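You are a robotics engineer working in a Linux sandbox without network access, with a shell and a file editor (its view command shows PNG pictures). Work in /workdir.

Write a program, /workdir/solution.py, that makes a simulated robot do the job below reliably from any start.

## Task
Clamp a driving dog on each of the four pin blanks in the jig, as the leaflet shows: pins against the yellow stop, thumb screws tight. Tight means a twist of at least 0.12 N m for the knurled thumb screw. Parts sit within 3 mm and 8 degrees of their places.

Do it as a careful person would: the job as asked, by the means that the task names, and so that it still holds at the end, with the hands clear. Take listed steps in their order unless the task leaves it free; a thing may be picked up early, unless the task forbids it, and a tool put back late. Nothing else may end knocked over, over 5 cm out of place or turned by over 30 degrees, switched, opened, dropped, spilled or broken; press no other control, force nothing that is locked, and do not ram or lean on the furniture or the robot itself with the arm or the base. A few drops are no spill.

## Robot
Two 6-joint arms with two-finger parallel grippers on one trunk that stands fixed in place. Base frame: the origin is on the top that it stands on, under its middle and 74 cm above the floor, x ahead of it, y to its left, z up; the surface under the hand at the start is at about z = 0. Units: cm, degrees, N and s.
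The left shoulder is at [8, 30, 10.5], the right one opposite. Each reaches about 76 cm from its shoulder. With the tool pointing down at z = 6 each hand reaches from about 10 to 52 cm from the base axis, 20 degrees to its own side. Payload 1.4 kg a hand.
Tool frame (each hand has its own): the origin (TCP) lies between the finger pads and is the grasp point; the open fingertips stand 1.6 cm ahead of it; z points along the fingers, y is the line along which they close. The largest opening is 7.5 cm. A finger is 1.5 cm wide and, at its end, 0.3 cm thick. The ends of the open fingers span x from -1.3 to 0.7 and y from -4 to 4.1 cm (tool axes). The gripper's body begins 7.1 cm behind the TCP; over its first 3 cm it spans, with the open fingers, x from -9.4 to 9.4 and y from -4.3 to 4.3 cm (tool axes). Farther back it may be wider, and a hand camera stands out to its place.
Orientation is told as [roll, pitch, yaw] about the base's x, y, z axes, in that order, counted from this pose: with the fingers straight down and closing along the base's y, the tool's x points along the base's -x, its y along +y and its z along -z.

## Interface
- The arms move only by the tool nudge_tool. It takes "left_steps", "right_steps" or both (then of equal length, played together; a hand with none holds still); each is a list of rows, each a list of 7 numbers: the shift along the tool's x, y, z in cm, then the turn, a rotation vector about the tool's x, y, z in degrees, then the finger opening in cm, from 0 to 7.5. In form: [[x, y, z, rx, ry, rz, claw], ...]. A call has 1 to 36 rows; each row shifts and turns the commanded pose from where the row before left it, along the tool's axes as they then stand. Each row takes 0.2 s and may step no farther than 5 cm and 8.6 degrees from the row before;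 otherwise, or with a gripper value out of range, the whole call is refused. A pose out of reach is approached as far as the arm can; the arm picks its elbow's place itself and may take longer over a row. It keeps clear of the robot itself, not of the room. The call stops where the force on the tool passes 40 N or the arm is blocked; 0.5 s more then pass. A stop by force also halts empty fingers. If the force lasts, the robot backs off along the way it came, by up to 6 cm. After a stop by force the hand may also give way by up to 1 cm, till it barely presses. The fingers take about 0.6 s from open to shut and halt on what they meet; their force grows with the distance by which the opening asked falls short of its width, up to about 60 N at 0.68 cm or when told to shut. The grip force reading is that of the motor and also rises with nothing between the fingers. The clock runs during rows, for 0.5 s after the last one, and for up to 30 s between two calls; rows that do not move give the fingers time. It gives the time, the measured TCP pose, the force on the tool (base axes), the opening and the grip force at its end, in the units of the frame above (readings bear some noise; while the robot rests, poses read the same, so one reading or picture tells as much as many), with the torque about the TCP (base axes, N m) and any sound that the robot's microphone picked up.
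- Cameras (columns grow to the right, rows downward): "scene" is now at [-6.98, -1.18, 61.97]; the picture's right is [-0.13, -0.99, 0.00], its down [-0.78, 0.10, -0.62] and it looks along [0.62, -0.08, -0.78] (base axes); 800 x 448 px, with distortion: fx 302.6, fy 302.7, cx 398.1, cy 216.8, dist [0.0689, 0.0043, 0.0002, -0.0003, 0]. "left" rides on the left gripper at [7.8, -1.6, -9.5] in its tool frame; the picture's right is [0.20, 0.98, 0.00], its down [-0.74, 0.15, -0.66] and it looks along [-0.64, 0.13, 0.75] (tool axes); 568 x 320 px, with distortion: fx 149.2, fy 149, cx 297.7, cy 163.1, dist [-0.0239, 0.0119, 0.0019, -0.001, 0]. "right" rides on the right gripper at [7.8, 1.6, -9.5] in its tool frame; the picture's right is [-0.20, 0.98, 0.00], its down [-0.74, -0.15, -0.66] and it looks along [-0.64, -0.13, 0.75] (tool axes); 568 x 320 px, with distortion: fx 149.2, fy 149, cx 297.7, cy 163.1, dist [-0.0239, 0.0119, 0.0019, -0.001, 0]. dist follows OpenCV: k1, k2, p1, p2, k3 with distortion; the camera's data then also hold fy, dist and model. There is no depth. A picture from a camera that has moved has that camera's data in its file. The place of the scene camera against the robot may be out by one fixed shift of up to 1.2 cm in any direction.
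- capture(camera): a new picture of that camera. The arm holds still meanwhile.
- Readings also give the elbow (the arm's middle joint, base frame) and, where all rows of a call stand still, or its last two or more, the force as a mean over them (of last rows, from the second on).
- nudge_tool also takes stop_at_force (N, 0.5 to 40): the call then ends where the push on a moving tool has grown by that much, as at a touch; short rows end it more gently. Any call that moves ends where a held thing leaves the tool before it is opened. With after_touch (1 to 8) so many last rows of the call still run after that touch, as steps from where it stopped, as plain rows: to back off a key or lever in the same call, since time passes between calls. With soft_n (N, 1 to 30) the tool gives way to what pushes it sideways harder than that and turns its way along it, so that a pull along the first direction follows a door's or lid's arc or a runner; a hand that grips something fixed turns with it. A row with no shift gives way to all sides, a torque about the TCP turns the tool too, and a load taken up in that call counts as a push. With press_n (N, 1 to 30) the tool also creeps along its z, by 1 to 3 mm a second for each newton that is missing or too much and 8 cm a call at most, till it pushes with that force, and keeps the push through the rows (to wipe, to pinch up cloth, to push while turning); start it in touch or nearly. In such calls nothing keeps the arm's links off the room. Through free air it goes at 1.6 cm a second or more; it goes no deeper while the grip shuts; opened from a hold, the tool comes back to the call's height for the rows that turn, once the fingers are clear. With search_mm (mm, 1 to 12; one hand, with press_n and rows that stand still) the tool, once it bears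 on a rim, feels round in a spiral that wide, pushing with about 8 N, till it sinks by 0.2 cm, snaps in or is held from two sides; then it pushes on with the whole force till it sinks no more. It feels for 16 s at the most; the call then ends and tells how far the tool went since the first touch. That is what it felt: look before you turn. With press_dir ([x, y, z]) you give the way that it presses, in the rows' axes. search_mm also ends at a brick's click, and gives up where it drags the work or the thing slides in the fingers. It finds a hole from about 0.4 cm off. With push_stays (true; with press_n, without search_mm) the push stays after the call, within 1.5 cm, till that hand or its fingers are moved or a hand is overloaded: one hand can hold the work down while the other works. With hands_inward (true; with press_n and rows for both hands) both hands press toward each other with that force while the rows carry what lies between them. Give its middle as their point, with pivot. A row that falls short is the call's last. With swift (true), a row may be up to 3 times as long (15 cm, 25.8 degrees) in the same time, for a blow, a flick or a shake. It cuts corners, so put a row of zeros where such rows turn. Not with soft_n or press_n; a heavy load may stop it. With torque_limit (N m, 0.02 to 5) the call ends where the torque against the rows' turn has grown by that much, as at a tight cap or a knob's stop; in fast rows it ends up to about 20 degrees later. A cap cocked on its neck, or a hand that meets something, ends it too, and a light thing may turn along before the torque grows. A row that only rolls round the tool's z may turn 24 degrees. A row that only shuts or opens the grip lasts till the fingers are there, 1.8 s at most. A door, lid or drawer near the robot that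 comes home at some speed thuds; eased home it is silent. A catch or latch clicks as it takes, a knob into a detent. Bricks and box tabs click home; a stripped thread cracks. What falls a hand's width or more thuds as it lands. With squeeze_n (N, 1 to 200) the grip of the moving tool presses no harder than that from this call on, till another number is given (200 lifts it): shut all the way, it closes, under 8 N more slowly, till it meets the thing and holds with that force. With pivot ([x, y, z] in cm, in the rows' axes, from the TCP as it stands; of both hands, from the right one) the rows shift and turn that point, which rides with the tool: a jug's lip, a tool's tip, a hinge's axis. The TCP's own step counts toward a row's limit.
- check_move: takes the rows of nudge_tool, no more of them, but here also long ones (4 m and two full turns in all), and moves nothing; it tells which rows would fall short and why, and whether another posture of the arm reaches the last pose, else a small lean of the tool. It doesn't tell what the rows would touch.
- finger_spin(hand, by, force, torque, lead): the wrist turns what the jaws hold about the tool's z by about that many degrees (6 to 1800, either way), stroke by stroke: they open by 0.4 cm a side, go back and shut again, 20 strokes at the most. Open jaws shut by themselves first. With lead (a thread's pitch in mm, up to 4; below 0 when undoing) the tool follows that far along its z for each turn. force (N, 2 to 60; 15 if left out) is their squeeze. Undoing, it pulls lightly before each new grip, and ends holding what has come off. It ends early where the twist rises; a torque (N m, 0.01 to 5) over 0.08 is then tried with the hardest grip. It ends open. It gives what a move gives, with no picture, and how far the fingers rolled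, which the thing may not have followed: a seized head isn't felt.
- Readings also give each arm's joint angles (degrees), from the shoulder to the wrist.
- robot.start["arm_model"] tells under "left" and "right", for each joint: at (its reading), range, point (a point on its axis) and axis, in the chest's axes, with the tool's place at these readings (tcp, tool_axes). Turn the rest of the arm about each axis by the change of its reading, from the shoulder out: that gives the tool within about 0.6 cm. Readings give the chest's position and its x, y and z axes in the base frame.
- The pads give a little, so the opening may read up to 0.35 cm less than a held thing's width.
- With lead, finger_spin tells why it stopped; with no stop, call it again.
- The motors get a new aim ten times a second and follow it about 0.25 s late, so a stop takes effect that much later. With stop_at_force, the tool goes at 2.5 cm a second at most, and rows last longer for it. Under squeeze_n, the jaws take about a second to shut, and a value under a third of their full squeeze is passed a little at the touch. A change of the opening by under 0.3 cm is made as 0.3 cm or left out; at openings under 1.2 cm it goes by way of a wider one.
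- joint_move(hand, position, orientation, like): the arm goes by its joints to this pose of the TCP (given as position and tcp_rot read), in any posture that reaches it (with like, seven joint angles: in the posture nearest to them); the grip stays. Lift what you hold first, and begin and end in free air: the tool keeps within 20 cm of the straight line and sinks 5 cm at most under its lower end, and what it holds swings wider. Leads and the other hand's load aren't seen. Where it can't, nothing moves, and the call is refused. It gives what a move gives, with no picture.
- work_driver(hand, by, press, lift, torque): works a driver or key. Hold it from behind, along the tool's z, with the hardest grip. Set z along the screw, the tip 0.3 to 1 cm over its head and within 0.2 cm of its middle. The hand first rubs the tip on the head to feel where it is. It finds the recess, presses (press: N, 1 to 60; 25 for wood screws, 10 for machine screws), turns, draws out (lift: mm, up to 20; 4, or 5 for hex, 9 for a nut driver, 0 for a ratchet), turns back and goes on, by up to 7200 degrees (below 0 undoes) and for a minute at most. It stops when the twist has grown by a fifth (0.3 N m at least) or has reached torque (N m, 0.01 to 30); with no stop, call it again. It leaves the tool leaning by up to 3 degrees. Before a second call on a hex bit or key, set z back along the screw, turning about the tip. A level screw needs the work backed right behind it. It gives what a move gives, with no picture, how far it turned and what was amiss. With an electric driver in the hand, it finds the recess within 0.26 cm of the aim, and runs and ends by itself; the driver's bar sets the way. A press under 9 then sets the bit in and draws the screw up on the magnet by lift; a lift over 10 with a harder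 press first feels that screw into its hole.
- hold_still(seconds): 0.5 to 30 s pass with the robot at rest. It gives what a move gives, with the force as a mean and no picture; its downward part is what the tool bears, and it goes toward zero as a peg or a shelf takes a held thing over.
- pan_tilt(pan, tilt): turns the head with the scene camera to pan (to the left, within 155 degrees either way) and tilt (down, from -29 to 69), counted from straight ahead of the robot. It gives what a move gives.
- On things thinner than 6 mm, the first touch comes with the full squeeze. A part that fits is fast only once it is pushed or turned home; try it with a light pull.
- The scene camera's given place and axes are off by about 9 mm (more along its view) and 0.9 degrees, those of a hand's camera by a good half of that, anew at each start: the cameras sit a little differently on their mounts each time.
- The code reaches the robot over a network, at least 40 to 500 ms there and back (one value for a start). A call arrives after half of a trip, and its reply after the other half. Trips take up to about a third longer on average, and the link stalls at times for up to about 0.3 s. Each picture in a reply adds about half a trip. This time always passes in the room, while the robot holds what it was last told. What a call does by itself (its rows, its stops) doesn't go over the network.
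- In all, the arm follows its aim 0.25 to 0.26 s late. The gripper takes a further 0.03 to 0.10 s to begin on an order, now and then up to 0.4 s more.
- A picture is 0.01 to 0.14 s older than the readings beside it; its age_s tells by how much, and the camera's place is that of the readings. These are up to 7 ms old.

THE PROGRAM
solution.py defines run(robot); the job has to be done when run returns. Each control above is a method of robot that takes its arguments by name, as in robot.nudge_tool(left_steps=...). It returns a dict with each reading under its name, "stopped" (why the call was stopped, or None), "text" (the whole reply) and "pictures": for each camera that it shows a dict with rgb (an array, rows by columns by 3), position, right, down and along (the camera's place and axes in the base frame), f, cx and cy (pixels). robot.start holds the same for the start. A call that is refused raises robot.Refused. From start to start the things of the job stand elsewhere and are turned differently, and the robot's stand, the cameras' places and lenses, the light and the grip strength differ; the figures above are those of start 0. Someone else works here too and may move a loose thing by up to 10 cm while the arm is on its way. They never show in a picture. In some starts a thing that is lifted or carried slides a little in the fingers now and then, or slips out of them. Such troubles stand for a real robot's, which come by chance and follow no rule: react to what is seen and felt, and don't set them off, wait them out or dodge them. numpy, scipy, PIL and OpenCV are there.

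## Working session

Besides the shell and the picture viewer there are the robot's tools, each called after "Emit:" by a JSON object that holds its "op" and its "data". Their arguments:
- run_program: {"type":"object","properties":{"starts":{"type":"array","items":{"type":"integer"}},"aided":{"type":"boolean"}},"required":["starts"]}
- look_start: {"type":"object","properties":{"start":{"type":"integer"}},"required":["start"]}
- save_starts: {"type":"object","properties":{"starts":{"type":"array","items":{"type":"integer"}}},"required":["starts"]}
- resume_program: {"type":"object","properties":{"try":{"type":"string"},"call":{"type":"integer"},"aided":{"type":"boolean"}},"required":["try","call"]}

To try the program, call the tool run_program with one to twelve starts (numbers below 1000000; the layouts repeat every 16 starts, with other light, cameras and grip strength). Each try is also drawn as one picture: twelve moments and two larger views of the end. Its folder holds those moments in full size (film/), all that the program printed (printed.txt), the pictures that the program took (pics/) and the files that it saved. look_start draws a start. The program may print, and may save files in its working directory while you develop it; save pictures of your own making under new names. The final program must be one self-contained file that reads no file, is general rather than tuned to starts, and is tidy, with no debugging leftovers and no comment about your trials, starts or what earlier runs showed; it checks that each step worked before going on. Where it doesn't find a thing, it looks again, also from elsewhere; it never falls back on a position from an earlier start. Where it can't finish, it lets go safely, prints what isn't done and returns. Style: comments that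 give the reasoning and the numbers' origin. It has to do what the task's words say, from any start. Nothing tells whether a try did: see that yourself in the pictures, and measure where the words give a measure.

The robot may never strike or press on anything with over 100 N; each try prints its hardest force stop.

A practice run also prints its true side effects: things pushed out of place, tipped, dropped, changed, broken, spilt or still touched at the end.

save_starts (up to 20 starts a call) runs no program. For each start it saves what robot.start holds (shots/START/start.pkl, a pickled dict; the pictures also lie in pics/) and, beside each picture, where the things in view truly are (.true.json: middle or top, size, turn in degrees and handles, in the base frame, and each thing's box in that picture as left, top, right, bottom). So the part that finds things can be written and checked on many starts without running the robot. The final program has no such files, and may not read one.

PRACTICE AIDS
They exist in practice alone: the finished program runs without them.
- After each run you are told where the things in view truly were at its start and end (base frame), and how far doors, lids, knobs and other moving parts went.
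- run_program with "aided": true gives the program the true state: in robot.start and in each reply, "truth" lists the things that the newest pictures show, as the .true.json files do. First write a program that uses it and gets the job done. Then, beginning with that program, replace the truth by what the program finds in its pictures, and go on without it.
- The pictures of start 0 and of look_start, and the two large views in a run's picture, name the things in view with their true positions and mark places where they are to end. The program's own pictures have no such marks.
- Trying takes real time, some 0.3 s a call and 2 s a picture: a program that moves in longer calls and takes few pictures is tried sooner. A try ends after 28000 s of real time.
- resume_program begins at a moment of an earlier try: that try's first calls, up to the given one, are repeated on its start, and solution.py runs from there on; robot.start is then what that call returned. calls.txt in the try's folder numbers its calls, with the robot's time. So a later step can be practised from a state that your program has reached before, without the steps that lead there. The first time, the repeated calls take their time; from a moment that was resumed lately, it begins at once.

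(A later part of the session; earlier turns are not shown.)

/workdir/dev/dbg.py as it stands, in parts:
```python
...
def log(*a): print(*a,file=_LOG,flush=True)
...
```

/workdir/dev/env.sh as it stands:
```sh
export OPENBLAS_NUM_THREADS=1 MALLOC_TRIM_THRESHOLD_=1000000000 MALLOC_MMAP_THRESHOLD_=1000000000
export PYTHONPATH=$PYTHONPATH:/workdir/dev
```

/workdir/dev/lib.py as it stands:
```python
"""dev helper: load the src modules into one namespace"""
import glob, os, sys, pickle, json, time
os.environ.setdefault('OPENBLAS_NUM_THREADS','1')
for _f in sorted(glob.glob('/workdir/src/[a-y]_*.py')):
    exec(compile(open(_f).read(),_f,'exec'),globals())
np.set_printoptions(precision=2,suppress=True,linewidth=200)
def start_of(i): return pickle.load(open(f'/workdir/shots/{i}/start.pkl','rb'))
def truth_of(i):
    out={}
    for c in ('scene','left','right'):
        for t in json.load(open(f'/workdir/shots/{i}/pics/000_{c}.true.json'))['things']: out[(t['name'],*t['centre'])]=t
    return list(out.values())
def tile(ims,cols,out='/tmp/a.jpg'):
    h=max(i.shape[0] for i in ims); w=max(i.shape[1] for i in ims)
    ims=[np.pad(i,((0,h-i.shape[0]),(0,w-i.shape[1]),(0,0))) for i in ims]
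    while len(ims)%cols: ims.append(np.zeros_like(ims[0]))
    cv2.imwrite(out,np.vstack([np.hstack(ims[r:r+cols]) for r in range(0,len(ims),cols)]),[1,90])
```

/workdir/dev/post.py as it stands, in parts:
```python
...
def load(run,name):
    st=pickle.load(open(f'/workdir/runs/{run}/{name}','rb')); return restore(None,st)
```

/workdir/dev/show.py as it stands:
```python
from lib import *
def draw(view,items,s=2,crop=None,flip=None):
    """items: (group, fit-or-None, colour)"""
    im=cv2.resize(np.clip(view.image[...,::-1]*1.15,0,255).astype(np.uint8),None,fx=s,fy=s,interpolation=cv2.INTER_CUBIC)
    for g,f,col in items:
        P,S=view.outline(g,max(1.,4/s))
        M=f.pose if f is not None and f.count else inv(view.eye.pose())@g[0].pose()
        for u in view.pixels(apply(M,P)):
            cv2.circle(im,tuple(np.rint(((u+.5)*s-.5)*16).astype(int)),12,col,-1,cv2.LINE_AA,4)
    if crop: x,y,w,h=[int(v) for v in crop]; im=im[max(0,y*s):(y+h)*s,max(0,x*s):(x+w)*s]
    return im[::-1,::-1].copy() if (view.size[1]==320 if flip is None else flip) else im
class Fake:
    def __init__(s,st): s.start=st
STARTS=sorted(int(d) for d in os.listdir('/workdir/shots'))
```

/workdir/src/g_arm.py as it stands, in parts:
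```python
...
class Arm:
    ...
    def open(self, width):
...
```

Emit:
{"op": "run_program", "data": {"starts": [101,102,104,108,110,111,112,114]}}

```text
start 101: the program ran to its end; ended at 1643 s after 689 calls; force stops 0; side effects: none; picture: runs/025_start101/film.png
truly, at the start (base frame, cm): tailed driving dog middle [33.0, -37.4, 3.7], turned -95.0 degrees; plain pin blank middle [33.8, 30.2, 2.6], turned -82.0 degrees; tailed driving dog middle [32.5, -43.8, 3.7], turned -95.0 degrees; plain pin blank middle [34.4, 26.0, 2.6], turned -82.0 degrees; tailed driving dog middle [39.4, -38.0, 3.7], turned -95.0 degrees; plain pin blank middle [34.9, 21.8, 2.6], turned -82.0 degrees; tailed driving dog middle [38.9, -44.3, 3.7], turned -95.0 degrees; plain pin blank middle [35.5, 17.7, 2.6], turned -82.0 degrees; knurled thumb screw middle [18.5, -41.2, 1.8], turned -73.0 degrees; knurled thumb screw middle [20.0, -46.2, 1.8], turned -73.0 degrees; knurled thumb screw middle [23.5, -39.8, 1.8], turned -73.0 degrees; knurled thumb screw middle [25.0, -44.7, 1.8], turned -73.0 degrees; pin rest middle [34.7, 23.9, 1.4], turned -82.0 degrees; screw block middle [21.8, -43.0, 0.9], turned -73.0 degrees; dog block middle [36.0, -40.9, 1.4], turned -95.0 degrees; brown crate middle [67.0, 35.5, 5.2], turned -87.0 degrees
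truly, at the end (base frame, cm): tailed driving dog middle [35.4, -27.5, 4.3], turned 89.0 degrees; plain pin blank middle [30.0, -6.5, 5.6], turned -90.0 degrees; tailed driving dog middle [35.4, -6.5, 4.3], turned 90.0 degrees; plain pin blank middle [30.0, -20.5, 5.6], turned -90.0 degrees; tailed driving dog middle [35.4, -20.5, 4.3], turned 90.0 degrees; plain pin blank middle [30.0, -13.5, 5.6], turned -90.0 degrees; tailed driving dog middle [35.4, -13.5, 4.3], turned -90.0 degrees; plain pin blank middle [30.0, -27.5, 5.6], turned -90.0 degrees; knurled thumb screw middle [35.4, -27.5, 7.6], turned -11.0 degrees; knurled thumb screw middle [35.4, -20.5, 7.6], turned -11.0 degrees; knurled thumb screw middle [35.4, -13.5, 7.6], turned -21.0 degrees; knurled thumb screw middle [35.4, -6.5, 7.6], turned 0.0 degrees; screw block middle [21.8, -43.0, 0.9], turned -73.0 degrees; dog block middle [35.9, -40.9, 1.4], turned -95.0 degrees; pin rest middle [34.7, 23.8, 1.4], turned -82.0 degrees
Done: 4 of 4 dogs seated, 4 of 4 pins against the stop, 4 of 4 screws tight
calls 689 views 191 real 1911 cpu 209

start 102: the program ran to its end; ended at 157 s after 90 calls; force stops 0; side effects: none; picture: runs/025_start102/film.png
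truly, at the start (base frame, cm): tailed driving dog middle [35.5, -58.8, 3.7], turned -89.0 degrees; plain pin blank middle [36.9, -3.7, 2.6], turned -115.0 degrees; tailed driving dog middle [35.6, -65.2, 3.7], turned -89.0 degrees; plain pin blank middle [35.1, -7.5, 2.6], turned -115.0 degrees; tailed driving dog middle [41.9, -58.7, 3.7], turned -89.0 degrees; plain pin blank middle [33.3, -11.3, 2.6], turned -115.0 degrees; tailed driving dog middle [42.0, -65.1, 3.7], turned -89.0 degrees; plain pin blank middle [31.6, -15.1, 2.6], turned -115.0 degrees; knurled thumb screw middle [22.6, -59.5, 1.8], turned -77.0 degrees; knurled thumb screw middle [23.7, -64.6, 1.8], turned -77.0 degrees; knurled thumb screw middle [27.6, -58.4, 1.8], turned -77.0 degrees; knurled thumb screw middle [28.8, -63.4, 1.8], turned -77.0 degrees; leaflet middle [57.2, -32.0, 13.3], turned -87.0 degrees; pin rest middle [34.2, -9.4, 1.4], turned -115.0 degrees; brown crate middle [67.0, 15.5, 5.2], turned -87.0 degrees; dog block middle [38.8, -62.0, 1.4], turned -89.0 degrees
truly, at the end (base frame, cm): tailed driving dog middle [35.4, -26.5, 4.3], turned 91.0 degrees; plain pin blank middle [36.9, -3.7, 2.6], turned -115.0 degrees; tailed driving dog middle [35.4, -40.5, 4.3], turned -90.0 degrees; plain pin blank middle [35.1, -7.5, 2.6], turned -115.0 degrees; tailed driving dog middle [35.4, -33.5, 4.3], turned -92.0 degrees; plain pin blank middle [33.3, -11.3, 2.6], turned -115.0 degrees; tailed driving dog middle [38.4, -60.3, 3.5], turned -66.0 degrees; plain pin blank middle [31.6, -15.1, 2.6], turned -115.0 degrees; knurled thumb screw middle [22.6, -59.5, 1.8], turned -77.0 degrees; knurled thumb screw middle [23.7, -64.6, 1.8], turned -77.0 degrees; knurled thumb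 screw middle [27.6, -58.4, 1.8], turned -77.0 degrees; knurled thumb screw middle [28.8, -63.4, 1.8], turned -77.0 degrees; dog block middle [38.8, -62.0, 1.4], turned -89.0 degrees; screw block middle [25.7, -61.5, 0.9], turned -77.0 degrees; leaflet middle [57.2, -32.0, 13.3], turned -87.0 degrees; brown crate middle [67.0, 15.5, 5.2], turned -87.0 degrees
Trouble with a dog: right arm: stopped in row 5 (right hand): the held thing left the tool; the commanded pose is now the measured one
    ~~~~~~~~~~^^^^^^
  File "solution.py", line 1881, in fetch
    errand = self.plan(kind)
  File "solution.py", line 2021, in g
    r=f(self,*a,**k)
  File "solution.py", line 1696, in plan
    total = takes[:, None, :, 0] + gives[None, :, :, 0] + [option[3] for option in options]
            ~~~~~^^^^^^^^^^^^^^^
IndexError: too many indices for array: array is 1-dimensional, but 3 were indexed

calls 90 views 33 real 226 cpu 28

start 104: the program ran to its end; ended at 1603 s after 692 calls; force stops 0; side effects: none; picture: runs/025_start104/film.png
truly, at the start (base frame, cm): tailed driving dog middle [34.5, -42.9, 3.7], turned -77.0 degrees; plain pin blank middle [29.1, 32.0, 2.6], turned -117.0 degrees; tailed driving dog middle [35.9, -49.2, 3.7], turned -77.0 degrees; plain pin blank middle [27.2, 28.2, 2.6], turned -117.0 degrees; tailed driving dog middle [40.7, -41.5, 3.7], turned -77.0 degrees; plain pin blank middle [25.3, 24.5, 2.6], turned -117.0 degrees; tailed driving dog middle [42.1, -47.7, 3.7], turned -77.0 degrees; plain pin blank middle [23.3, 20.8, 2.6], turned -117.0 degrees; knurled thumb screw middle [15.2, -37.0, 1.8], turned -92.0 degrees; knurled thumb screw middle [15.0, -42.2, 1.8], turned -92.0 degrees; knurled thumb screw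 middle [20.4, -37.3, 1.8], turned -92.0 degrees; knurled thumb screw middle [20.2, -42.4, 1.8], turned -92.0 degrees; pin rest middle [26.2, 26.4, 1.4], turned -117.0 degrees; screw block middle [17.7, -39.7, 0.9], turned -92.0 degrees; dog block middle [38.3, -45.3, 1.4], turned -77.0 degrees; brown crate middle [67.0, 35.5, 5.2], turned -87.0 degrees
truly, at the end (base frame, cm): tailed driving dog middle [35.4, -27.5, 4.3], turned -91.0 degrees; plain pin blank middle [30.0, -20.5, 5.6], turned -90.0 degrees; tailed driving dog middle [35.4, -6.5, 4.3], turned 91.0 degrees; plain pin blank middle [30.0, -6.5, 5.6], turned -90.0 degrees; tailed driving dog middle [35.4, -20.5, 4.3], turned -90.0 degrees; plain pin blank middle [30.0, -13.5, 5.6], turned -90.0 degrees; tailed driving dog middle [35.4, -13.5, 4.3], turned 90.0 degrees; plain pin blank middle [30.0, -27.5, 5.6], turned -90.0 degrees; knurled thumb screw middle [35.4, -20.5, 7.6], turned 101.0 degrees; knurled thumb screw middle [35.4, -27.5, 7.6], turned -11.0 degrees; knurled thumb screw middle [35.4, -13.5, 7.6], turned -20.0 degrees; knurled thumb screw middle [35.4, -6.5, 7.6], turned -9.0 degrees; screw block middle [17.8, -39.8, 0.9], turned -92.0 degrees; dog block middle [38.3, -45.3, 1.4], turned -77.0 degrees
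Done: 4 of 4 dogs seated, 4 of 4 pins against the stop, 4 of 4 screws tight
calls 692 views 193 real 1787 cpu 194

start 108: the program ran to its end; ended at 1623 s after 738 calls; force stops 0; side effects: none; picture: runs/025_start108/film.png
truly, at the start (base frame, cm): tailed driving dog middle [24.8, -59.3, 3.7], turned -102.0 degrees; plain pin blank middle [21.7, -0.7, 2.6], turned -102.0 degrees; tailed driving dog middle [23.5, -65.5, 3.7], turned -102.0 degrees; plain pin blank middle [20.8, -4.8, 2.6], turned -102.0 degrees; tailed driving dog middle [31.1, -60.6, 3.7], turned -102.0 degrees; plain pin blank middle [19.9, -8.9, 2.6], turned -102.0 degrees; tailed driving dog middle [29.8, -66.9, 3.7], turned -102.0 degrees; plain pin blank middle [19.0, -13.0, 2.6], turned -102.0 degrees; knurled thumb screw middle [7.5, -56.6, 1.8], turned -89.0 degrees; knurled thumb screw middle [7.5, -61.8, 1.8], turned -89.0 degrees; knurled thumb screw middle [12.7, -56.6, 1.8], turned -89.0 degrees; knurled thumb screw middle [12.7, -61.8, 1.8], turned -89.0 degrees; screw block middle [10.1, -59.2, 0.9], turned -89.0 degrees; dog block middle [27.3, -63.1, 1.4], turned -102.0 degrees; brown crate middle [57.0, 15.5, 5.2], turned -87.0 degrees; pin rest middle [20.4, -6.9, 1.4], turned -102.0 degrees
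truly, at the end (base frame, cm): tailed driving dog middle [25.4, -26.5, 4.3], turned 90.0 degrees; plain pin blank middle [20.0, -47.5, 5.6], turned -90.0 degrees; tailed driving dog middle [25.4, -33.5, 4.3], turned -90.0 degrees; plain pin blank middle [20.0, -33.5, 5.6], turned 90.0 degrees; tailed driving dog middle [25.4, -40.5, 4.3], turned -90.0 degrees; plain pin blank middle [20.0, -26.5, 5.6], turned -90.0 degrees; plain pin blank middle [20.0, -40.5, 5.6], turned -90.0 degrees; knurled thumb screw middle [25.4, -26.5, 7.6], turned -10.0 degrees; knurled thumb screw middle [25.4, -33.5, 7.6], turned -20.0 degrees; screw block middle [10.1, -59.2, 0.9], turned -90.0 degrees; brown crate middle [57.0, 15.5, 5.2], turned -87.0 degrees; dog block middle [27.3, -63.1, 1.4], turned -102.0 degrees; pin rest middle [20.4, -6.9, 1.4], turned -102.0 degrees
Trouble with a pin: the fingers do not get round the pin
Done: 4 of 4 dogs seated, 4 of 4 pins against the stop, 4 of 4 screws tight
calls 738 views 204 real 1918 cpu 258

start 110: the program ran to its end; ended at 379 s after 252 calls; force stops 0; side effects: none; picture: runs/025_start110/film.png
truly, at the start (base frame, cm): tailed driving dog middle [15.6, -6.2, 3.7], turned -166.0 degrees; plain pin blank middle [79.7, 13.2, 2.6], turned -161.0 degrees; tailed driving dog middle [9.4, -7.8, 3.7], turned -166.0 degrees; plain pin blank middle [75.7, 11.8, 2.6], turned -161.0 degrees; tailed driving dog middle [17.1, -12.4, 3.7], turned -166.0 degrees; plain pin blank middle [71.8, 10.4, 2.6], turned -161.0 degrees; tailed driving dog middle [10.9, -14.0, 3.7], turned -166.0 degrees; plain pin blank middle [67.8, 9.0, 2.6], turned -161.0 degrees; knurled thumb screw middle [25.1, 17.9, 1.8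], turned -180.0 degrees; knurled thumb screw middle [19.9, 17.9, 1.8], turned -180.0 degrees; knurled thumb screw middle [25.1, 12.7, 1.8], turned -180.0 degrees; knurled thumb screw middle [19.9, 12.7, 1.8], turned -180.0 degrees; screw block middle [22.5, 15.3, 0.9], turned -180.0 degrees; dog block middle [13.3, -10.1, 1.4], turned -166.0 degrees; pin rest middle [73.8, 11.1, 1.4], turned -161.0 degrees
truly, at the end (base frame, cm): tailed driving dog middle [53.5, -5.4, 4.3], turned -180.0 degrees; plain pin blank middle [79.7, 13.2, 2.6], turned -161.0 degrees; tailed driving dog middle [32.5, -5.4, 4.3], turned 180.0 degrees; plain pin blank middle [75.7, 11.8, 2.6], turned -161.0 degrees; tailed driving dog middle [46.5, -5.4, 4.3], turned -180.0 degrees; plain pin blank middle [71.8, 10.4, 2.6], turned -161.0 degrees; tailed driving dog middle [39.5, -5.4, 4.3], turned -178.0 degrees; plain pin blank middle [67.8, 9.1, 2.6], turned -161.0 degrees; knurled thumb screw middle [25.1, 17.9, 1.8], turned -180.0 degrees; knurled thumb screw middle [19.9, 17.9, 1.8], turned -180.0 degrees; knurled thumb screw middle [25.1, 12.7, 1.8], turned -180.0 degrees; knurled thumb screw middle [19.9, 12.7, 1.8], turned -180.0 degrees; pin rest middle [73.7, 11.1, 1.4], turned -161.0 degrees; dog block middle [13.3, -10.1, 1.4], turned -166.0 degrees; screw block middle [22.5, 15.3, 0.9], turned -180.0 degrees
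Trouble with a dog: the dog does not find its hole
Trouble with a pin: that is out of reach of the left arm
Trouble with a pin: that is out of reach of the left arm
Trouble with a pin: that is out of reach of the left arm
Trouble with a pin: that is out of reach of the left arm
Trouble with a pin: that is out of reach of the left arm
Trouble with a pin: that is out of reach of the left arm
Trouble with a pin: that is out of reach of the left arm
NOT done; only 4 of 4 dogs seated, 0 of 4 pins against the stop, 0 of 4 screws tight
calls 252 views 78 real 616 cpu 83

start 111: the program ran to its end; ended at 2223 s after 893 calls; force stops 0; side effects: none; picture: runs/025_start111/film.png
truly, at the start (base frame, cm): tailed driving dog middle [20.2, -5.9, 3.7], turned 175.0 degrees; plain pin blank middle [81.1, 12.4, 2.6], turned 169.0 degrees; tailed driving dog middle [13.9, -5.3, 3.7], turned 175.0 degrees; plain pin blank middle [77.0, 13.2, 2.6], turned 169.0 degrees; tailed driving dog middle [19.7, -12.3, 3.7], turned 175.0 degrees; plain pin blank middle [72.9, 14.0, 2.6], turned 169.0 degrees; tailed driving dog middle [13.3, -11.7, 3.7], turned 175.0 degrees; plain pin blank middle [68.7, 14.7, 2.6], turned 169.0 degrees; knurled thumb screw middle [24.4, 19.1, 1.8], turned -172.0 degrees; knurled thumb screw middle [19.3, 18.4, 1.8], turned -172.0 degrees; knurled thumb screw middle [25.2, 13.9, 1.8], turned -172.0 degrees; knurled thumb screw middle [20.0, 13.2, 1.8], turned -172.0 degrees; screw block middle [22.2, 16.2, 0.9], turned -172.0 degrees; leaflet middle [54.4, -23.5, 13.3], turned -174.0 degrees; pin rest middle [74.9, 13.6, 1.4], turned 169.0 degrees; dog block middle [16.8, -8.8, 1.4], turned 175.0 degrees
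truly, at the end (base frame, cm): tailed driving dog middle [53.5, -5.4, 4.3], turned 180.0 degrees; plain pin blank middle [53.5, 0.0, 5.6], turned -180.0 degrees; tailed driving dog middle [32.5, -5.4, 4.3], turned -179.0 degrees; plain pin blank middle [46.5, 0.0, 5.6], turned -180.0 degrees; tailed driving dog middle [46.5, -5.4, 4.3], turned -179.0 degrees; plain pin blank middle [39.5, 0.0, 5.6], turned -180.0 degrees; tailed driving dog middle [39.5, -5.4, 4.3], turned -180.0 degrees; plain pin blank middle [32.5, 0.0, 5.6], turned 0.0 degrees; knurled thumb screw middle [53.5, -5.4, 7.6], turned 150.0 degrees; knurled thumb screw middle [39.5, -5.4, 7.6], turned 150.0 degrees; knurled thumb screw middle [46.5, -5.4, 7.6], turned 152.0 degrees; knurled thumb screw middle [32.5, -5.4, 7.6], turned 163.0 degrees; dog block middle [16.8, -8.8, 1.4], turned 175.0 degrees; screw block middle [22.2, 16.1, 0.9], turned -172.0 degrees; leaflet middle [54.4, -23.5, 13.3], turned -174.0 degrees
Done: 4 of 4 dogs seated, 4 of 4 pins against the stop, 4 of 4 screws tight
calls 893 views 238 real 2293 cpu 207

start 112: the program ran to its end; ended at 1861 s after 859 calls; force stops 0; side effects: none; picture: runs/025_start112/film.png
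truly, at the start (base frame, cm): tailed driving dog middle [20.6, -3.4, 3.7], turned -176.0 degrees; plain pin blank middle [79.5, 10.1, 2.6], turned -148.0 degrees; tailed driving dog middle [14.2, -3.9, 3.7], turned -176.0 degrees; plain pin blank middle [76.0, 7.8, 2.6], turned -148.0 degrees; tailed driving dog middle [21.0, -9.8, 3.7], turned -176.0 degrees; plain pin blank middle [72.4, 5.6, 2.6], turned -148.0 degrees; tailed driving dog middle [14.6, -10.3, 3.7], turned -176.0 degrees; plain pin blank middle [68.9, 3.3, 2.6], turned -148.0 degrees; knurled thumb screw middle [27.3, 15.3, 1.8], turned 152.0 degrees; knurled thumb screw middle [22.7, 17.7, 1.8], turned 152.0 degrees; knurled thumb screw middle [24.9, 10.7, 1.8], turned 152.0 degrees; knurled thumb screw middle [20.3, 13.1, 1.8], turned 152.0 degrees; screw block middle [23.8, 14.2, 0.9], turned 152.0 degrees; leaflet middle [64.5, -29.4, 13.3], turned -159.0 degrees; dog block middle [17.6, -6.8, 1.4], turned -176.0 degrees; pin rest middle [74.2, 6.7, 1.4], turned -148.0 degrees
truly, at the end (base frame, cm): tailed driving dog middle [53.5, -5.4, 4.3], turned -180.0 degrees; plain pin blank middle [53.5, 0.0, 5.6], turned -180.0 degrees; tailed driving dog middle [32.5, -5.4, 4.3], turned -180.0 degrees; plain pin blank middle [46.5, 0.0, 5.6], turned -180.0 degrees; tailed driving dog middle [46.5, -5.4, 4.3], turned 180.0 degrees; plain pin blank middle [39.5, 0.0, 5.6], turned -180.0 degrees; tailed driving dog middle [39.5, -5.4, 4.3], turned -179.0 degrees; plain pin blank middle [32.5, 0.0, 5.6], turned 0.0 degrees; knurled thumb screw middle [46.5, -5.4, 7.6], turned 120.0 degrees; knurled thumb screw middle [53.5, -5.4, 7.6], turned 111.0 degrees; knurled thumb screw middle [32.5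, -5.4, 7.6], turned 130.0 degrees; knurled thumb screw middle [39.5, -5.4, 7.6], turned 121.0 degrees; screw block middle [23.8, 14.1, 0.9], turned 153.0 degrees; leaflet middle [64.5, -29.4, 13.3], turned -159.0 degrees; dog block middle [17.6, -6.9, 1.4], turned -176.0 degrees
Done: 4 of 4 dogs seated, 4 of 4 pins against the stop, 4 of 4 screws tight
calls 859 views 231 real 2115 cpu 199

start 114: the program ran to its end; ended at 2171 s after 961 calls; force stops 1, the hardest at 40 N; side effects: none; picture: runs/025_start114/film.png
truly, at the start (base frame, cm): tailed driving dog middle [16.3, -5.4, 3.7], turned -170.0 degrees; plain pin blank middle [79.9, 6.8, 2.6], turned -149.0 degrees; tailed driving dog middle [10.0, -6.5, 3.7], turned -170.0 degrees; plain pin blank middle [76.3, 4.6, 2.6], turned -149.0 degrees; tailed driving dog middle [17.3, -11.7, 3.7], turned -170.0 degrees; plain pin blank middle [72.7, 2.4, 2.6], turned -149.0 degrees; tailed driving dog middle [11.0, -12.8, 3.7], turned -170.0 degrees; plain pin blank middle [69.2, 0.2, 2.6], turned -149.0 degrees; knurled thumb screw middle [31.7, 19.3, 1.8], turned -163.0 degrees; knurled thumb screw middle [26.7, 17.7, 1.8], turned -163.0 degrees; knurled thumb screw middle [33.2, 14.3, 1.8], turned -163.0 degrees; knurled thumb screw middle [28.3, 12.8, 1.8], turned -163.0 degrees; screw block middle [30.0, 16.0, 0.9], turned -163.0 degrees; dog block middle [13.6, -9.1, 1.4], turned -170.0 degrees; pin rest middle [74.5, 3.5, 1.4], turned -149.0 degrees
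truly, at the end (base frame, cm): tailed driving dog middle [46.5, -5.4, 4.3], turned 179.0 degrees; plain pin blank middle [53.5, 0.0, 5.6], turned 180.0 degrees; tailed driving dog middle [32.5, -5.4, 4.3], turned -179.0 degrees; plain pin blank middle [46.5, 0.0, 5.6], turned -180.0 degrees; tailed driving dog middle [53.5, -5.4, 4.3], turned -180.0 degrees; plain pin blank middle [39.5, 0.0, 5.6], turned 0.0 degrees; tailed driving dog middle [39.5, -5.4, 4.3], turned -179.0 degrees; plain pin blank middle [32.5, 0.0, 5.6], turned 0.0 degrees; knurled thumb screw middle [32.5, -5.4, 7.6], turned 170.0 degrees; knurled thumb screw middle [53.5, -5.4, 7.6], turned 160.0 degrees; knurled thumb screw middle [39.5, -5.4, 7.6], turned 180.0 degrees; knurled thumb screw middle [46.5, -5.4, 7.6], turned 170.0 degrees; screw block middle [30.0, 16.0, 0.9], turned -162.0 degrees; dog block middle [13.6, -9.1, 1.4], turned -170.0 degrees
Trouble with a screw: right arm: stopped in row 4 (right hand): the force on the tool passed its limit at 40 N (the readings are from after the stop); the commanded pose is now the measured one
Done: 4 of 4 dogs seated, 4 of 4 pins against the stop, 4 of 4 screws tight
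calls 961 views 242 real 2332 cpu 245
```

```bash
cd /workdir && cat > dev/ctx.sh <<'E'
#!/bin/bash
# ctx.sh run_start k n [width]: the n log lines before the k-th RECOVER
L=/workdir/runs/$1/log.txt; at=$(grep -n '^RECOVER' $L | sed -n "$2p" | cut -d: -f1)
head -n $at $L | grep -v 'fingers q\|^SAVED\|TEXT stopped\|^STOPPED' | sed 's/ lead \[.*//; s/\[ */[/g; s/  */ /g; s/ tw / t/; s/in jig/@/' | tail -n $3 | cut -c1-${4:-150}
E
chmod +x dev/ctx.sh; dev/ctx.sh 025_start102 1 9 190; echo; dev/ctx.sh 025_start110 2 14 190; echo;  dev/ctx.sh 025_start114 1 14 230
```

```text
 move right n=2 short [-0. 0.08 -0.16 -0.07 0.13 0.3 ] q [-41.3 41.6 56.4 63.4 109.3 45.6] t-0.04 w 2.48
-- view 33 right call 84 [40.58 -63.34 8.29]
 dog block q=0.85 n=259 s=1.4 moved [0.01 0.02 -0.01 0.05 0.04 0.01] z -0.02
 dog q=0.60 n=59 s=0.1 moved [0.01 0. -0. 0.05 -0.03 -0.01] z 4.98
 move right n=5 short [-0.02 0.33 -0.52 0.5 0. 0.18] q [-42.1 42.6 59.8 58.2 109.3 44.8] t-0.02 w 2.48
 trim left 0.014
 grip 1.36
 move right n=7 short [0.07 -0.63 -0.91 0.19 0. 0.02] q [-41.9 45.2 47.2 69.7 109.3 44.9] t0.0 w 1.36
RECOVER right arm: stopped in row 5 (right hand): the held thing left the tool; the commanded pose is now the measured one ['fit_next', 'place', 'insert', 'bring', 'go', 'glide', 'move', 'se

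 move left n=2 short [0.1 0.37 -1.72 0.68 -0.24 0.26] q [23.2 53.7 51.3 35.3 94. -56.6] t0.05 w 2.29
-- view 77 left call 244 [64.44 8.91 6.11]
 pin rest q=0.73 n=649 s=0.4 moved [-0.01 -0.01 0.03 -0. 0.03 -0. ] z -0.0
 pin q=0.74 n=80 s=0.1 moved [-0.01 -0.01 -0. -0. -0.04 0.02] z 2.6
 move left n=3 short [-0.05 -0.3 0.28 -0.34 -0.02 -0.29] q [23.2 59.8 42.5 37.8 93.7 -56.1] t0.02 w 2.29
-- view 78 left call 246 [65.93 8.17 4.98]
 pin rest q=0.73 n=693 s=4.7 moved [0.03 0.09 -0.02 0.03 0.02 0.02] z -0.0
 pin q=0.71 n=90 s=0.3 moved [0.01 -0.01 -0.01 -0. -0.02 -0.01] z 2.59
 move left n=5 short [-0.02 0.09 -0.48 0.15 0.03 -0. ] q [22.8 67.8 31.2 41. 93.5 -56.7] t0.07 w 2.29
 move left n=1 short [0. -0.08 0. -0.21 0. -0. ] q [22.8 67.7 30.5 40.9 93.5 -56.6] t0.04 w 2.29
 move left n=1 short [-0. 0.17 -0. 0.15 -0. -0. ] q [22.8 67.8 30.8 41.1 93.5 -56.6] t0.02 w 2.29
 trim left 0.011
 grip 1.09
RECOVER that is out of reach of the left arm ['fit_next', 'fetch', 'take', 'straight', 'glide', 'check']

 STROKE 0.08
-- view 229 right call 899 [54.12 -5.55 9.45]
 jig q=0.73 n=535 s=0.4 moved [0.08 -0.05 -0. -0.1 -0.04 -0.01] z 0.0
 screw q=0.71 n=34 s=0.2 moved [0. 0. -0.02 0.01 0.04 -0. ] @ [-0.02 10.55 8.7 ] [-0.16 0.29 57.3 ]
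 grip 2.07
 move right n=12 short [0.15 0.17 -0.41 0.55 0.51 0.61] q [33.2 50.9 42.3 67.1 121. 53.9] t0.08 w 2.07
 move right n=13 short [0.01 0.29 -0.15 0.21 -0.06 0.08] q [19.3 44.6 53.7 56.7 58.5 -40.9] t-0.1 w 3.59
 STROKE 0.08
-- view 230 right call 904 [54.09 -5.64 9.69]
 jig q=0.72 n=535 s=0.0 moved [0.01 0. -0. -0.01 0. -0.01] z 0.0
 screw q=0.62 n=34 s=0.4 moved [-0. -0. -0.04 0. 0. -0. ] @ [-0.02 10.55 8.66] [-0.15 0.29 57.3 ]
 grip 2.07
 move right n=12 short [-0.04 0.13 0.22 -0.01 0.27 0.89] q [33.4 50.9 41.8 67.5 121.2 53.6] t0.14 w 2.07
RECOVER right arm: stopped in row 4 (right hand): the force on the tool passed its limit at 40 N (the readings are from after the stop); the commanded pose is now the measured one ['fit_next', 'tighten', 'stroke', 'move', 'send']
```

```bash
cd /workdir && . dev/env.sh && grep -B3 -A12 '^RECOVER' runs/025_start114/log.txt | grep -v 'fingers q' | sed 's/ lead \[.*//; s/\[ */[/g; s/  */ /g' | cut -c1-210 | grep -v '^RECOVER\|^STOPPED\|^SAVED'; grep 'find leaflet\|^TURN' runs/025_start114/log.txt; cd dev; cat > /tmp/t4.py <<'E'
from show import *
R=pickle.load(open('/workdir/runs/025_start114/rec.pkl','rb'))
S=[r for r in R if r[0]=='send' and r[1]=='right' and len(r[2])in(14,15) and r[2][:,2].min()<50]
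for r in S[-12:]: print(len(r[2]),r[3].round(0),np.round(r[4],0),round(r[6]))
r=S[-3]; print(r[2].round(1))
E
python /tmp/t4.py
```

```text
 move right n=12 short [-0.04 0.13 0.22 -0.01 0.27 0.89] q [33.4 50.9 41.8 67.5 121.2 53.6] tw 0.14 w 2.07
 TEXT stopped in row 4 (right hand): the force on the tool passed its limit at 40 N (the readings are from after the stop); the commanded pose is now the measured one
 move right n=5 short [-0.14 -0.32 1.32 -0.86 -0.04 -0.27] q [36.4 47.3 42.7 73.5 122.2 56. ] tw -0.02 w 3.55
TURN right 11 z [-0.51 0.27 -0.82]
 move right n=14 short [0.01 -0.83 -0.21 -0.08 0.01 0.26] q [19.3 42.9 48.7 65.7 65.3 -35.1] tw -0.07 w 3.55
-- view 231 right call 912 [52.79 -7.85 12.37]
 jig q=0.74 n=563 s=0.2 moved [-0.07 0.04 0.01 0.03 0.12 0.04] z 0.0
 screw q=0.61 n=27 s=0.1 moved [0. 0. -0.01 -0.01 -0.01 -0. ] in jig [-0.01 10.55 8.65] [-0.16 0.29 57.3 ]
 move right n=2 short [0. 0.59 1.02 0.05 0.44 0.02] q [19.3 41.5 47.3 65.6 64.8 -34.8] tw -0.01 w 3.55
-- view 232 right call 914 [53.03 -7.64 14.34]
   find leaflet True [105.11  -3.6 ] -146.6
TURN left 19 z [-0.1   0.24 -0.97]
TURN left 14 z [-0.04  0.34 -0.94]
TURN right 15 z [-0.34  0.02 -0.94]
TURN right 13 z [-0.6   0.22 -0.77]
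TURN right 11 z [-0.51  0.27 -0.82]
15 [ 19.  45.  53.  57.  58. -40.] [-10.  -3.  -5.] 1968
14 [ 33.  51.  41.  68. 121.  54.] [-7. -5.  1.] 1977
15 [ 19.  45.  53.  57.  59. -41.] [-3. -1. -1.] 1982
14 [ 33.  51.  42.  68. 121.  54.] [-11.  -9.   0.] 1991
15 [ 19.  45.  53.  58.  58. -41.] [-7. -2. -3.] 1997
14 [ 33.  51.  41.  68. 121.  54.] [-11. -10.   1.] 2005
15 [ 19.  45.  54.  57.  58. -41.] [-12.  -3.  -4.] 2010
14 [ 33.  51.  41.  68. 121.  54.] [-3. -4. -2.] 2020
15 [ 20.  45.  53.  57.  59. -41.] [-6. -2. -3.] 2025
14 [ 33.  51.  42.  67. 121.  54.] [-4. -5. -4.] 2035
15 [ 19.  45.  54.  57.  58. -41.] [-8. -1. -3.] 2040
14 [ 33.  51.  42.  68. 121.  54.] [-4. -4. -0.] 2048
[[ 20.9  38.9  62.2  48.3  63.7 -31.3]
 [ 22.   36.   67.5  42.6  68.8 -23.1]
 [ 23.2  33.9  71.2  38.6  74.2 -15.4]
 [ 24.5  32.6  73.6  36.   80.   -7.9]
 [ 25.8  32.   74.8  34.7  86.   -0.6]
 [ 27.2  32.   71.7  37.4  92.    6.6]
 [ 28.6  36.1  70.5  38.8  97.9  13.9]
 [ 29.9  37.5  68.   41.4 103.6  21.3]
 [ 31.1  39.6  64.3  45.5 109.1  29.1]
 [ 32.1  42.5  58.9  51.2 114.1  37.3]
 [ 33.1  46.6  51.4  58.7 118.5  46. ]
 [ 33.8  52.5  40.2  68.9 122.3  55.3]
 [ 33.8  52.5  40.2  68.9 122.3  55.3]
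 [ 33.5  51.3  41.2  68.1 121.5  54.5]]
```

```bash
cd /workdir && L=runs/025_start110/log.txt; at=$(grep -n '^RECOVER' $L | head -1 | cut -d: -f1); grep -n 'PLAN\|ENTER\|RECOVER' $L | head -24 | cut -c1-100 | tr '\n' ';' | sed 's/  */ /g'; echo; dev/ctx.sh 025_start110 1 17; echo; dev/ctx.sh 025_start108 1 18
```

```text
14:PLAN dog 0 -> 10.5 right w=1.38 hold [-0. -0.77 0.94] z [ 0.49 0.12 -0.87];57: ENTER depth 0.93;65:PLAN dog 1 -> 3.5 right w=1.38 hold [-0. -0.5 1.11] z [ 0.25 0.06 -0.97];108: ENTER depth 0.80;116:PLAN dog 2 -> -10.5 right w=1.38 hold [-0. -0.35 1.16] z [ 0.13 0.03 -0.99];151: ENTER depth 0.19;165: ENTER depth 0.19;184: ENTER depth 0.21;198: ENTER depth 0.24;216: ENTER depth 0.20;230: ENTER depth 0.17;246: ENTER depth 0.96;254:PLAN dog 3 -> -3.5 right w=1.38 hold [-0. -0.35 1.16] z [ 0.13 0.03 -0.99];304: ENTER depth -0.18;325: ENTER depth -0.17;352: ENTER depth -0.17;359: ENTER depth -0.17;371: ENTER depth -0.14;387: ENTER depth -0.16;401: ENTER depth -0.19;413: ENTER depth -0.17;427: ENTER depth -0.18;439: ENTER depth -0.21;440:RECOVER the dog does not find its hole ['fit_next', 'place', 'insert'];
 dog q=0.48 n=55 s=0.0 moved [-0. -0. 0. 0. 0. -0.] @ [0.04 -3.26 9.13] [57.3 -0.02 -0.29]
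 trim left 0.014
 move right n=5 short [0. 1.62 -0. 0. -0. -0. ] q [36.1 31.7 68.8 69.1 96.9 30.3] t0.0 w 1.38
 ENTER depth -0.18
 move right n=2 short [-0. 0.9 -0.13 0.04 -0.1 -0.11] q [36.2 30.3 68.7 69.6 96.4 30.5] t-0.02 w 1.38
-- view 68 right call 216 [39.05 -5.5 10.71]
 jig q=0.72 n=1042 s=1.5 moved [-0.02 -0.02 -0.03 -0.04 -0.01 0.02] z -0.01
 dog q=0.50 n=55 s=0.0 moved [0. 0. -0. -0. -0. -0.02] @ [0.04 -3.48 9.86] [57.29 -0.14 -0.99]
 move right n=1 short [-0. -0. 0. 0.06 -0. 0. ] q [36.2 30.3 68.7 69.9 95.7 30.5] t0.03 w 1.38
 trim left 0.032
-- view 69 right call 218 [38.86 -5.41 10.73]
 jig q=0.74 n=1042 s=0.5 moved [0. 0. -0.01 -0. -0.01 -0. ] z -0.01
 dog q=0.51 n=56 s=0.0 moved [0. 0. 0. 0.01 -0. -0.01] @ [-0.08 -3.7 9.86] [57.28 -0.04 -1.41]
 trim left 0.030
 move right n=5 short [0. 1.44 0. -0. -0. -0. ] q [36.1 32.1 68.4 70.2 95.7 30.6] t0.01 w 1.38
 ENTER depth -0.21
RECOVER the dog does not find its hole ['fit_next', 'place', 'insert']

 jig q=0.66 n=447 s=0.1 moved [-0. 0. -0. 0.01 -0.01 -0.01] z -0.0
 pin q=0.73 n=42 s=0.0 moved [0. -0. -0. -0. -0. -0.] @ [-8.66 10.5 5.64] [57.3 -0. -0. ]
 move right n=3 short [-0.08 0.05 -0.06 -0.27 0.01 0.22] q [30.4 -35.2 134.8 74.6 102.1 30.7] t-0.04 w 2.33
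-- view 65 right call 193 [15.04 -26.36 9.23]
 jig q=0.68 n=347 s=1.4 moved [-0.05 -0.05 -0.02 -0.02 0.05 -0.1 ] z -0.0
 pin q=0.84 n=43 s=0.2 moved [0.01 -0. 0. 0. -0. -0.01] @ [-8.65 10.49 5.64] [57.3 -0. 0. ]
 move right n=5 short [-0.23 0.37 2.07 -3.33 0.75 0.14] q [28.1 -35.2 138.1 71.5 101.2 28.4] t0.01 w 2.29
 move right n=1 short [-0. 1.64 0. -2.78 0.8 -0. ] q [28.4 -30.4 136.9 72.1 101.3 28.5] t0.04 w 2.29
 move right n=1 short [0. 1.49 0. -2.66 0.81 0. ] q [28.3 -26.8 136.1 72.8 101.3 28.4] t0.01 w 2.29
 move right n=1 short [-0. 1.94 0. -2.49 0.81 -0. ] q [28.3 -24.9 135.5 73.2 101.3 28.5] t-0.01 w 2.29
 move right n=1 short [0. 2.24 0. -2.33 0.79 0. ] q [28.2 -23.6 135.1 73.4 101.3 28.4] t-0.03 w 2.29
 move right n=1 short [0. 2.45 0. -2.19 0.76 -0. ] q [28.2 -22.7 134.8 73.6 101.4 28.4] t-0.11 w 2.29
 move right n=1 short [-0. 2.71 0. -2.11 0.79 -0. ] q [28.2 -22.3 134.7 73.7 101.3 28.4] t-0.09 w 2.29
 move right n=1 short [-0. 2.41 0. -2.18 0.77 -0. ] q [28.3 -21.6 134.4 73.9 101.3 28.4] t-0.1 w 2.29
 move right n=1 short [-0. 2.98 -0. -2.01 0.8 -0. ] q [28.3 -21.5 134.4 73.9 101.3 28.4] t-0.05 w 2.29
 move right n=1 short [0. 2.77 0. -2.07 0.8 0. ] q [28.3 -21.3 134.3 73.9 101.3 28.4] t-0.06 w 2.29
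 trim left 1.049
RECOVER the fingers do not get round the pin ['fit_next', 'push_home', 'reach']
```

```bash
cd /workdir && . dev/env.sh && python - <<'E'
import cv2,numpy as np
a=cv2.imread('runs/025_start110/v068.jpg')[330:800,600:1070]
b=cv2.imread('runs/025_start110/v072.jpg')[330:800,600:1070]
c=cv2.imread('runs/025_start108/v065.jpg')[200:900,480:1180]; c=cv2.resize(c,(470,470),interpolation=cv2.INTER_AREA)
cv2.imwrite('/tmp/a.jpg',np.hstack([a,b,c]),[1,88])
E
sed -n '254,304p;440,480p' runs/025_start110/log.txt | grep 'dog q\|ENTER\|grip\|RECOV' | sed 's/\[ */[/g; s/  */ /g; s/in jig/@/' | cut -c1-120;  grep -A22 '^RECOVER' runs/025_start108/log.txt | grep 'move \|SLIDE\|trim\|grip' | grep -v moved | sed 's/ lead \[.*//; s/\[ */[/g; s/  */ /g' | cut -c1-120; grep -B16 -m1 'view 65 ' runs/025_start108/log.txt | grep 'SLIDE'
```

```text
 dog q=0.64 n=62 s=0.1 moved [0.01 -0. 0. 0.02 0. -0.67] z 5.01
 dog q=0.57 n=66 s=0.0 moved [0. 0. 0. 0.01 -0.01 -0.02] z 5.01
 dog q=0.54 n=71 s=0.2 moved [-0. -0. -0. 0.13 -0.1 0.11] z 5.01
 grip 1.38
 dog q=0.69 n=47 s=0.3 moved [0. 0.02 0.01 0.32 0. 0.05] @ [0. -3.38 12.42] [57.3 -0.17 0.1 ]
 dog q=0.57 n=49 s=0.1 moved [-0. 0.01 -0. 0.06 -0.01 -0.02] @ [0.06 -3.61 9.77] [57.3 -0.06 0.55]
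 dog q=0.68 n=48 s=1.2 moved [0.02 -0.17 0.19 -4.78 1.64 -5.29] @ [-0.02 -3.64 9.33] [57.01 -5.37 -2.01]
 dog q=0.56 n=47 s=0.1 moved [-0.01 -0.03 0.03 0.17 -0.05 -0. ] @ [0.05 -3.25 9.33] [57.01 -5.47 -1.63]
 dog q=0.50 n=53 s=0.0 moved [-0. -0.02 0.01 0.12 -0.04 -0.05] @ [0.06 -3.25 9.35] [57.01 -5.52 -1.56]
 dog q=0.54 n=49 s=0.1 moved [-0. -0. 0.01 0.03 -0.07 0.05] @ [0.07 -3.25 9.36] [57.02 -5.47 -1.43]
 ENTER depth -0.18
RECOVER the dog does not find its hole ['fit_next', 'place', 'insert']
 dog q=0.61 n=58 s=2.7 moved [0. 0.09 0.07 3.7 -0.25 0.51] @ [-0.22 -4.14 14.57] [57.3 0.62 -0.16]
 dog q=0.53 n=50 s=0.2 moved [-0.01 -0.02 0.02 0.07 -0.01 -0.15] @ [0.32 -3.57 10.16] [57.3 -0.56 0.42]
 dog q=0.54 n=49 s=2.2 moved [0. -0.09 -0.14 1.75 -0.23 1.35] @ [-0.15 -3.65 9.08] [57.28 1.64 -0.15]
 dog q=0.53 n=52 s=0.3 moved [-0.01 0.02 -0.03 -0.1 -0.19 0.94] @ [-0.08 -3.62 8.87] [57.24 2.6 0.41]
 dog q=0.49 n=53 s=0.1 moved [-0. 0.02 -0.02 0.04 -0.09 0.47] @ [-0.04 -3.66 8.84] [57.21 3.07 0.6 ]
 ENTER depth 0.94
 dog q=0.53 n=63 s=0.6 moved [0.02 -0.01 -0. 0.36 0.1 0.58] @ [0.02 -3.51 5.64] [57.3 0.58 -0.1 ]
 move right n=5 short [-0.37 -0.96 0.29 -0.21 -0.35 -0.58] q [31.7 -19.5 123.5 84.3 101.1 31.9] tw 0.01 w 2.33
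SLIDE right stroke 2.4 z [0.17 -0.15 -0.97]
 move right n=3 short [0.1 -0.04 -0.07 0.01 -0.66 -0.03] q [32.2 -34.8 130.2 79. 102.9 32.9] tw 0.04 w 2.33
 move right n=1 short [0. -0.07 0.05 0.27 -0.36 0. ] q [32.4 -34.8 130.1 78.7 102.5 32.9] tw 0.0 w 2.33
 move right n=3 short [-0.42 0.35 -0.1 -0.32 -0.12 -0.53] q [30.6 -35.6 134.9 74.6 102.2 31.4] tw -0.01 w 2.33
 move right n=5 short [0.6 -0.42 -0.06 -0.13 0.32 0.36] q [27.3 -34.5 140.3 68.2 101.6 28.1] tw -0.05 w 2.33
 move right n=1 short [-0. -0. 0. -0.1 -0. -0. ] q [27.5 -34.5 140.3 68.1 101.6 28.2] tw 0.01 w 2.33
 trim left 0.075
SLIDE right stroke 2.4 z [ 0.17 -0.15 -0.97]
```

View /tmp/a.jpg

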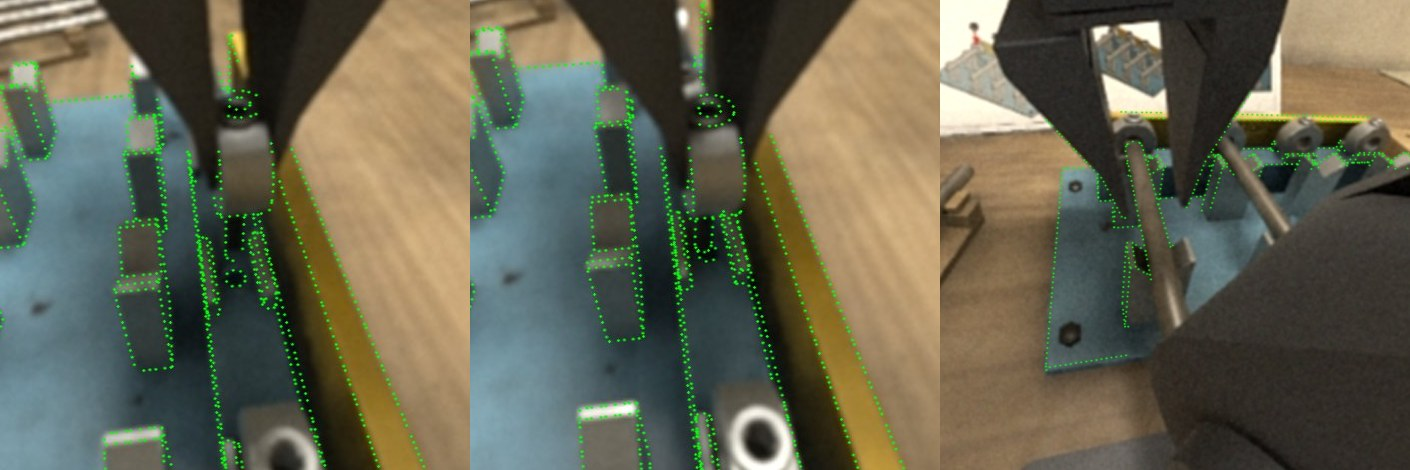

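```bash
cd /workdir; ls; wc -l src/*.py; ls dev runs
```

```text
dev
pics
runs
shots
solution.py
src
start0
v001.jpg
v002.jpg
v003.jpg
v004.jpg
v005.jpg
   87 src/a_geometry.py
  120 src/b_chain.py
  166 src/c_shapes.py
  103 src/d_belief.py
  206 src/e_view.py
  109 src/f_plan_view.py
  253 src/g_arm.py
  135 src/h_room.py
   72 src/i_grasp.py
   87 src/j_bench.py
  147 src/k_eyes.py
  169 src/l_hand.py
  250 src/m_job.py
  104 src/n_run.py
 2008 total
dev:
ba.py
base0.py
build.py
cal.py
ctx.sh
dbg.py
dry.py
e1.py
e2.py
e3.py
edit.py
env.sh
fing.pkl
fing.py
kin0.py
layouts.py
lib.py
parts.py
post.py
sheet.py
show.py
stat.py
tail.sh
vis0.py
x1.py
x2.py
x3.py
x4.py
x5.py
x6.py
x7.py
x8.py

runs:
002_start4
003_start4
004_start4
005_start4
006_start8
008_start4
008_start5
008_start7
008_start8
009_start4
010_start4
011_start4
012_start4
013_start4
014_start4
015_start4
016_start4
017_start4
018_start4
019_start4
019_start5
019_start7
020_start1
020_start10
020_start11
020_start13
020_start17
020_start20
020_start21
020_start23
020_start24
020_start6
020_start8
020_start9
021_start3
022_start0
022_start12
022_start14
022_start15
022_start17
022_start2
022_start3
022_start6
022_start9
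023_start0
023_start15
023_start3
023_start6
023_start9
024_start15
024_start3
024_start9
025_start101
025_start102
025_start104
025_start108
025_start110
025_start111
025_start112
025_start114
```

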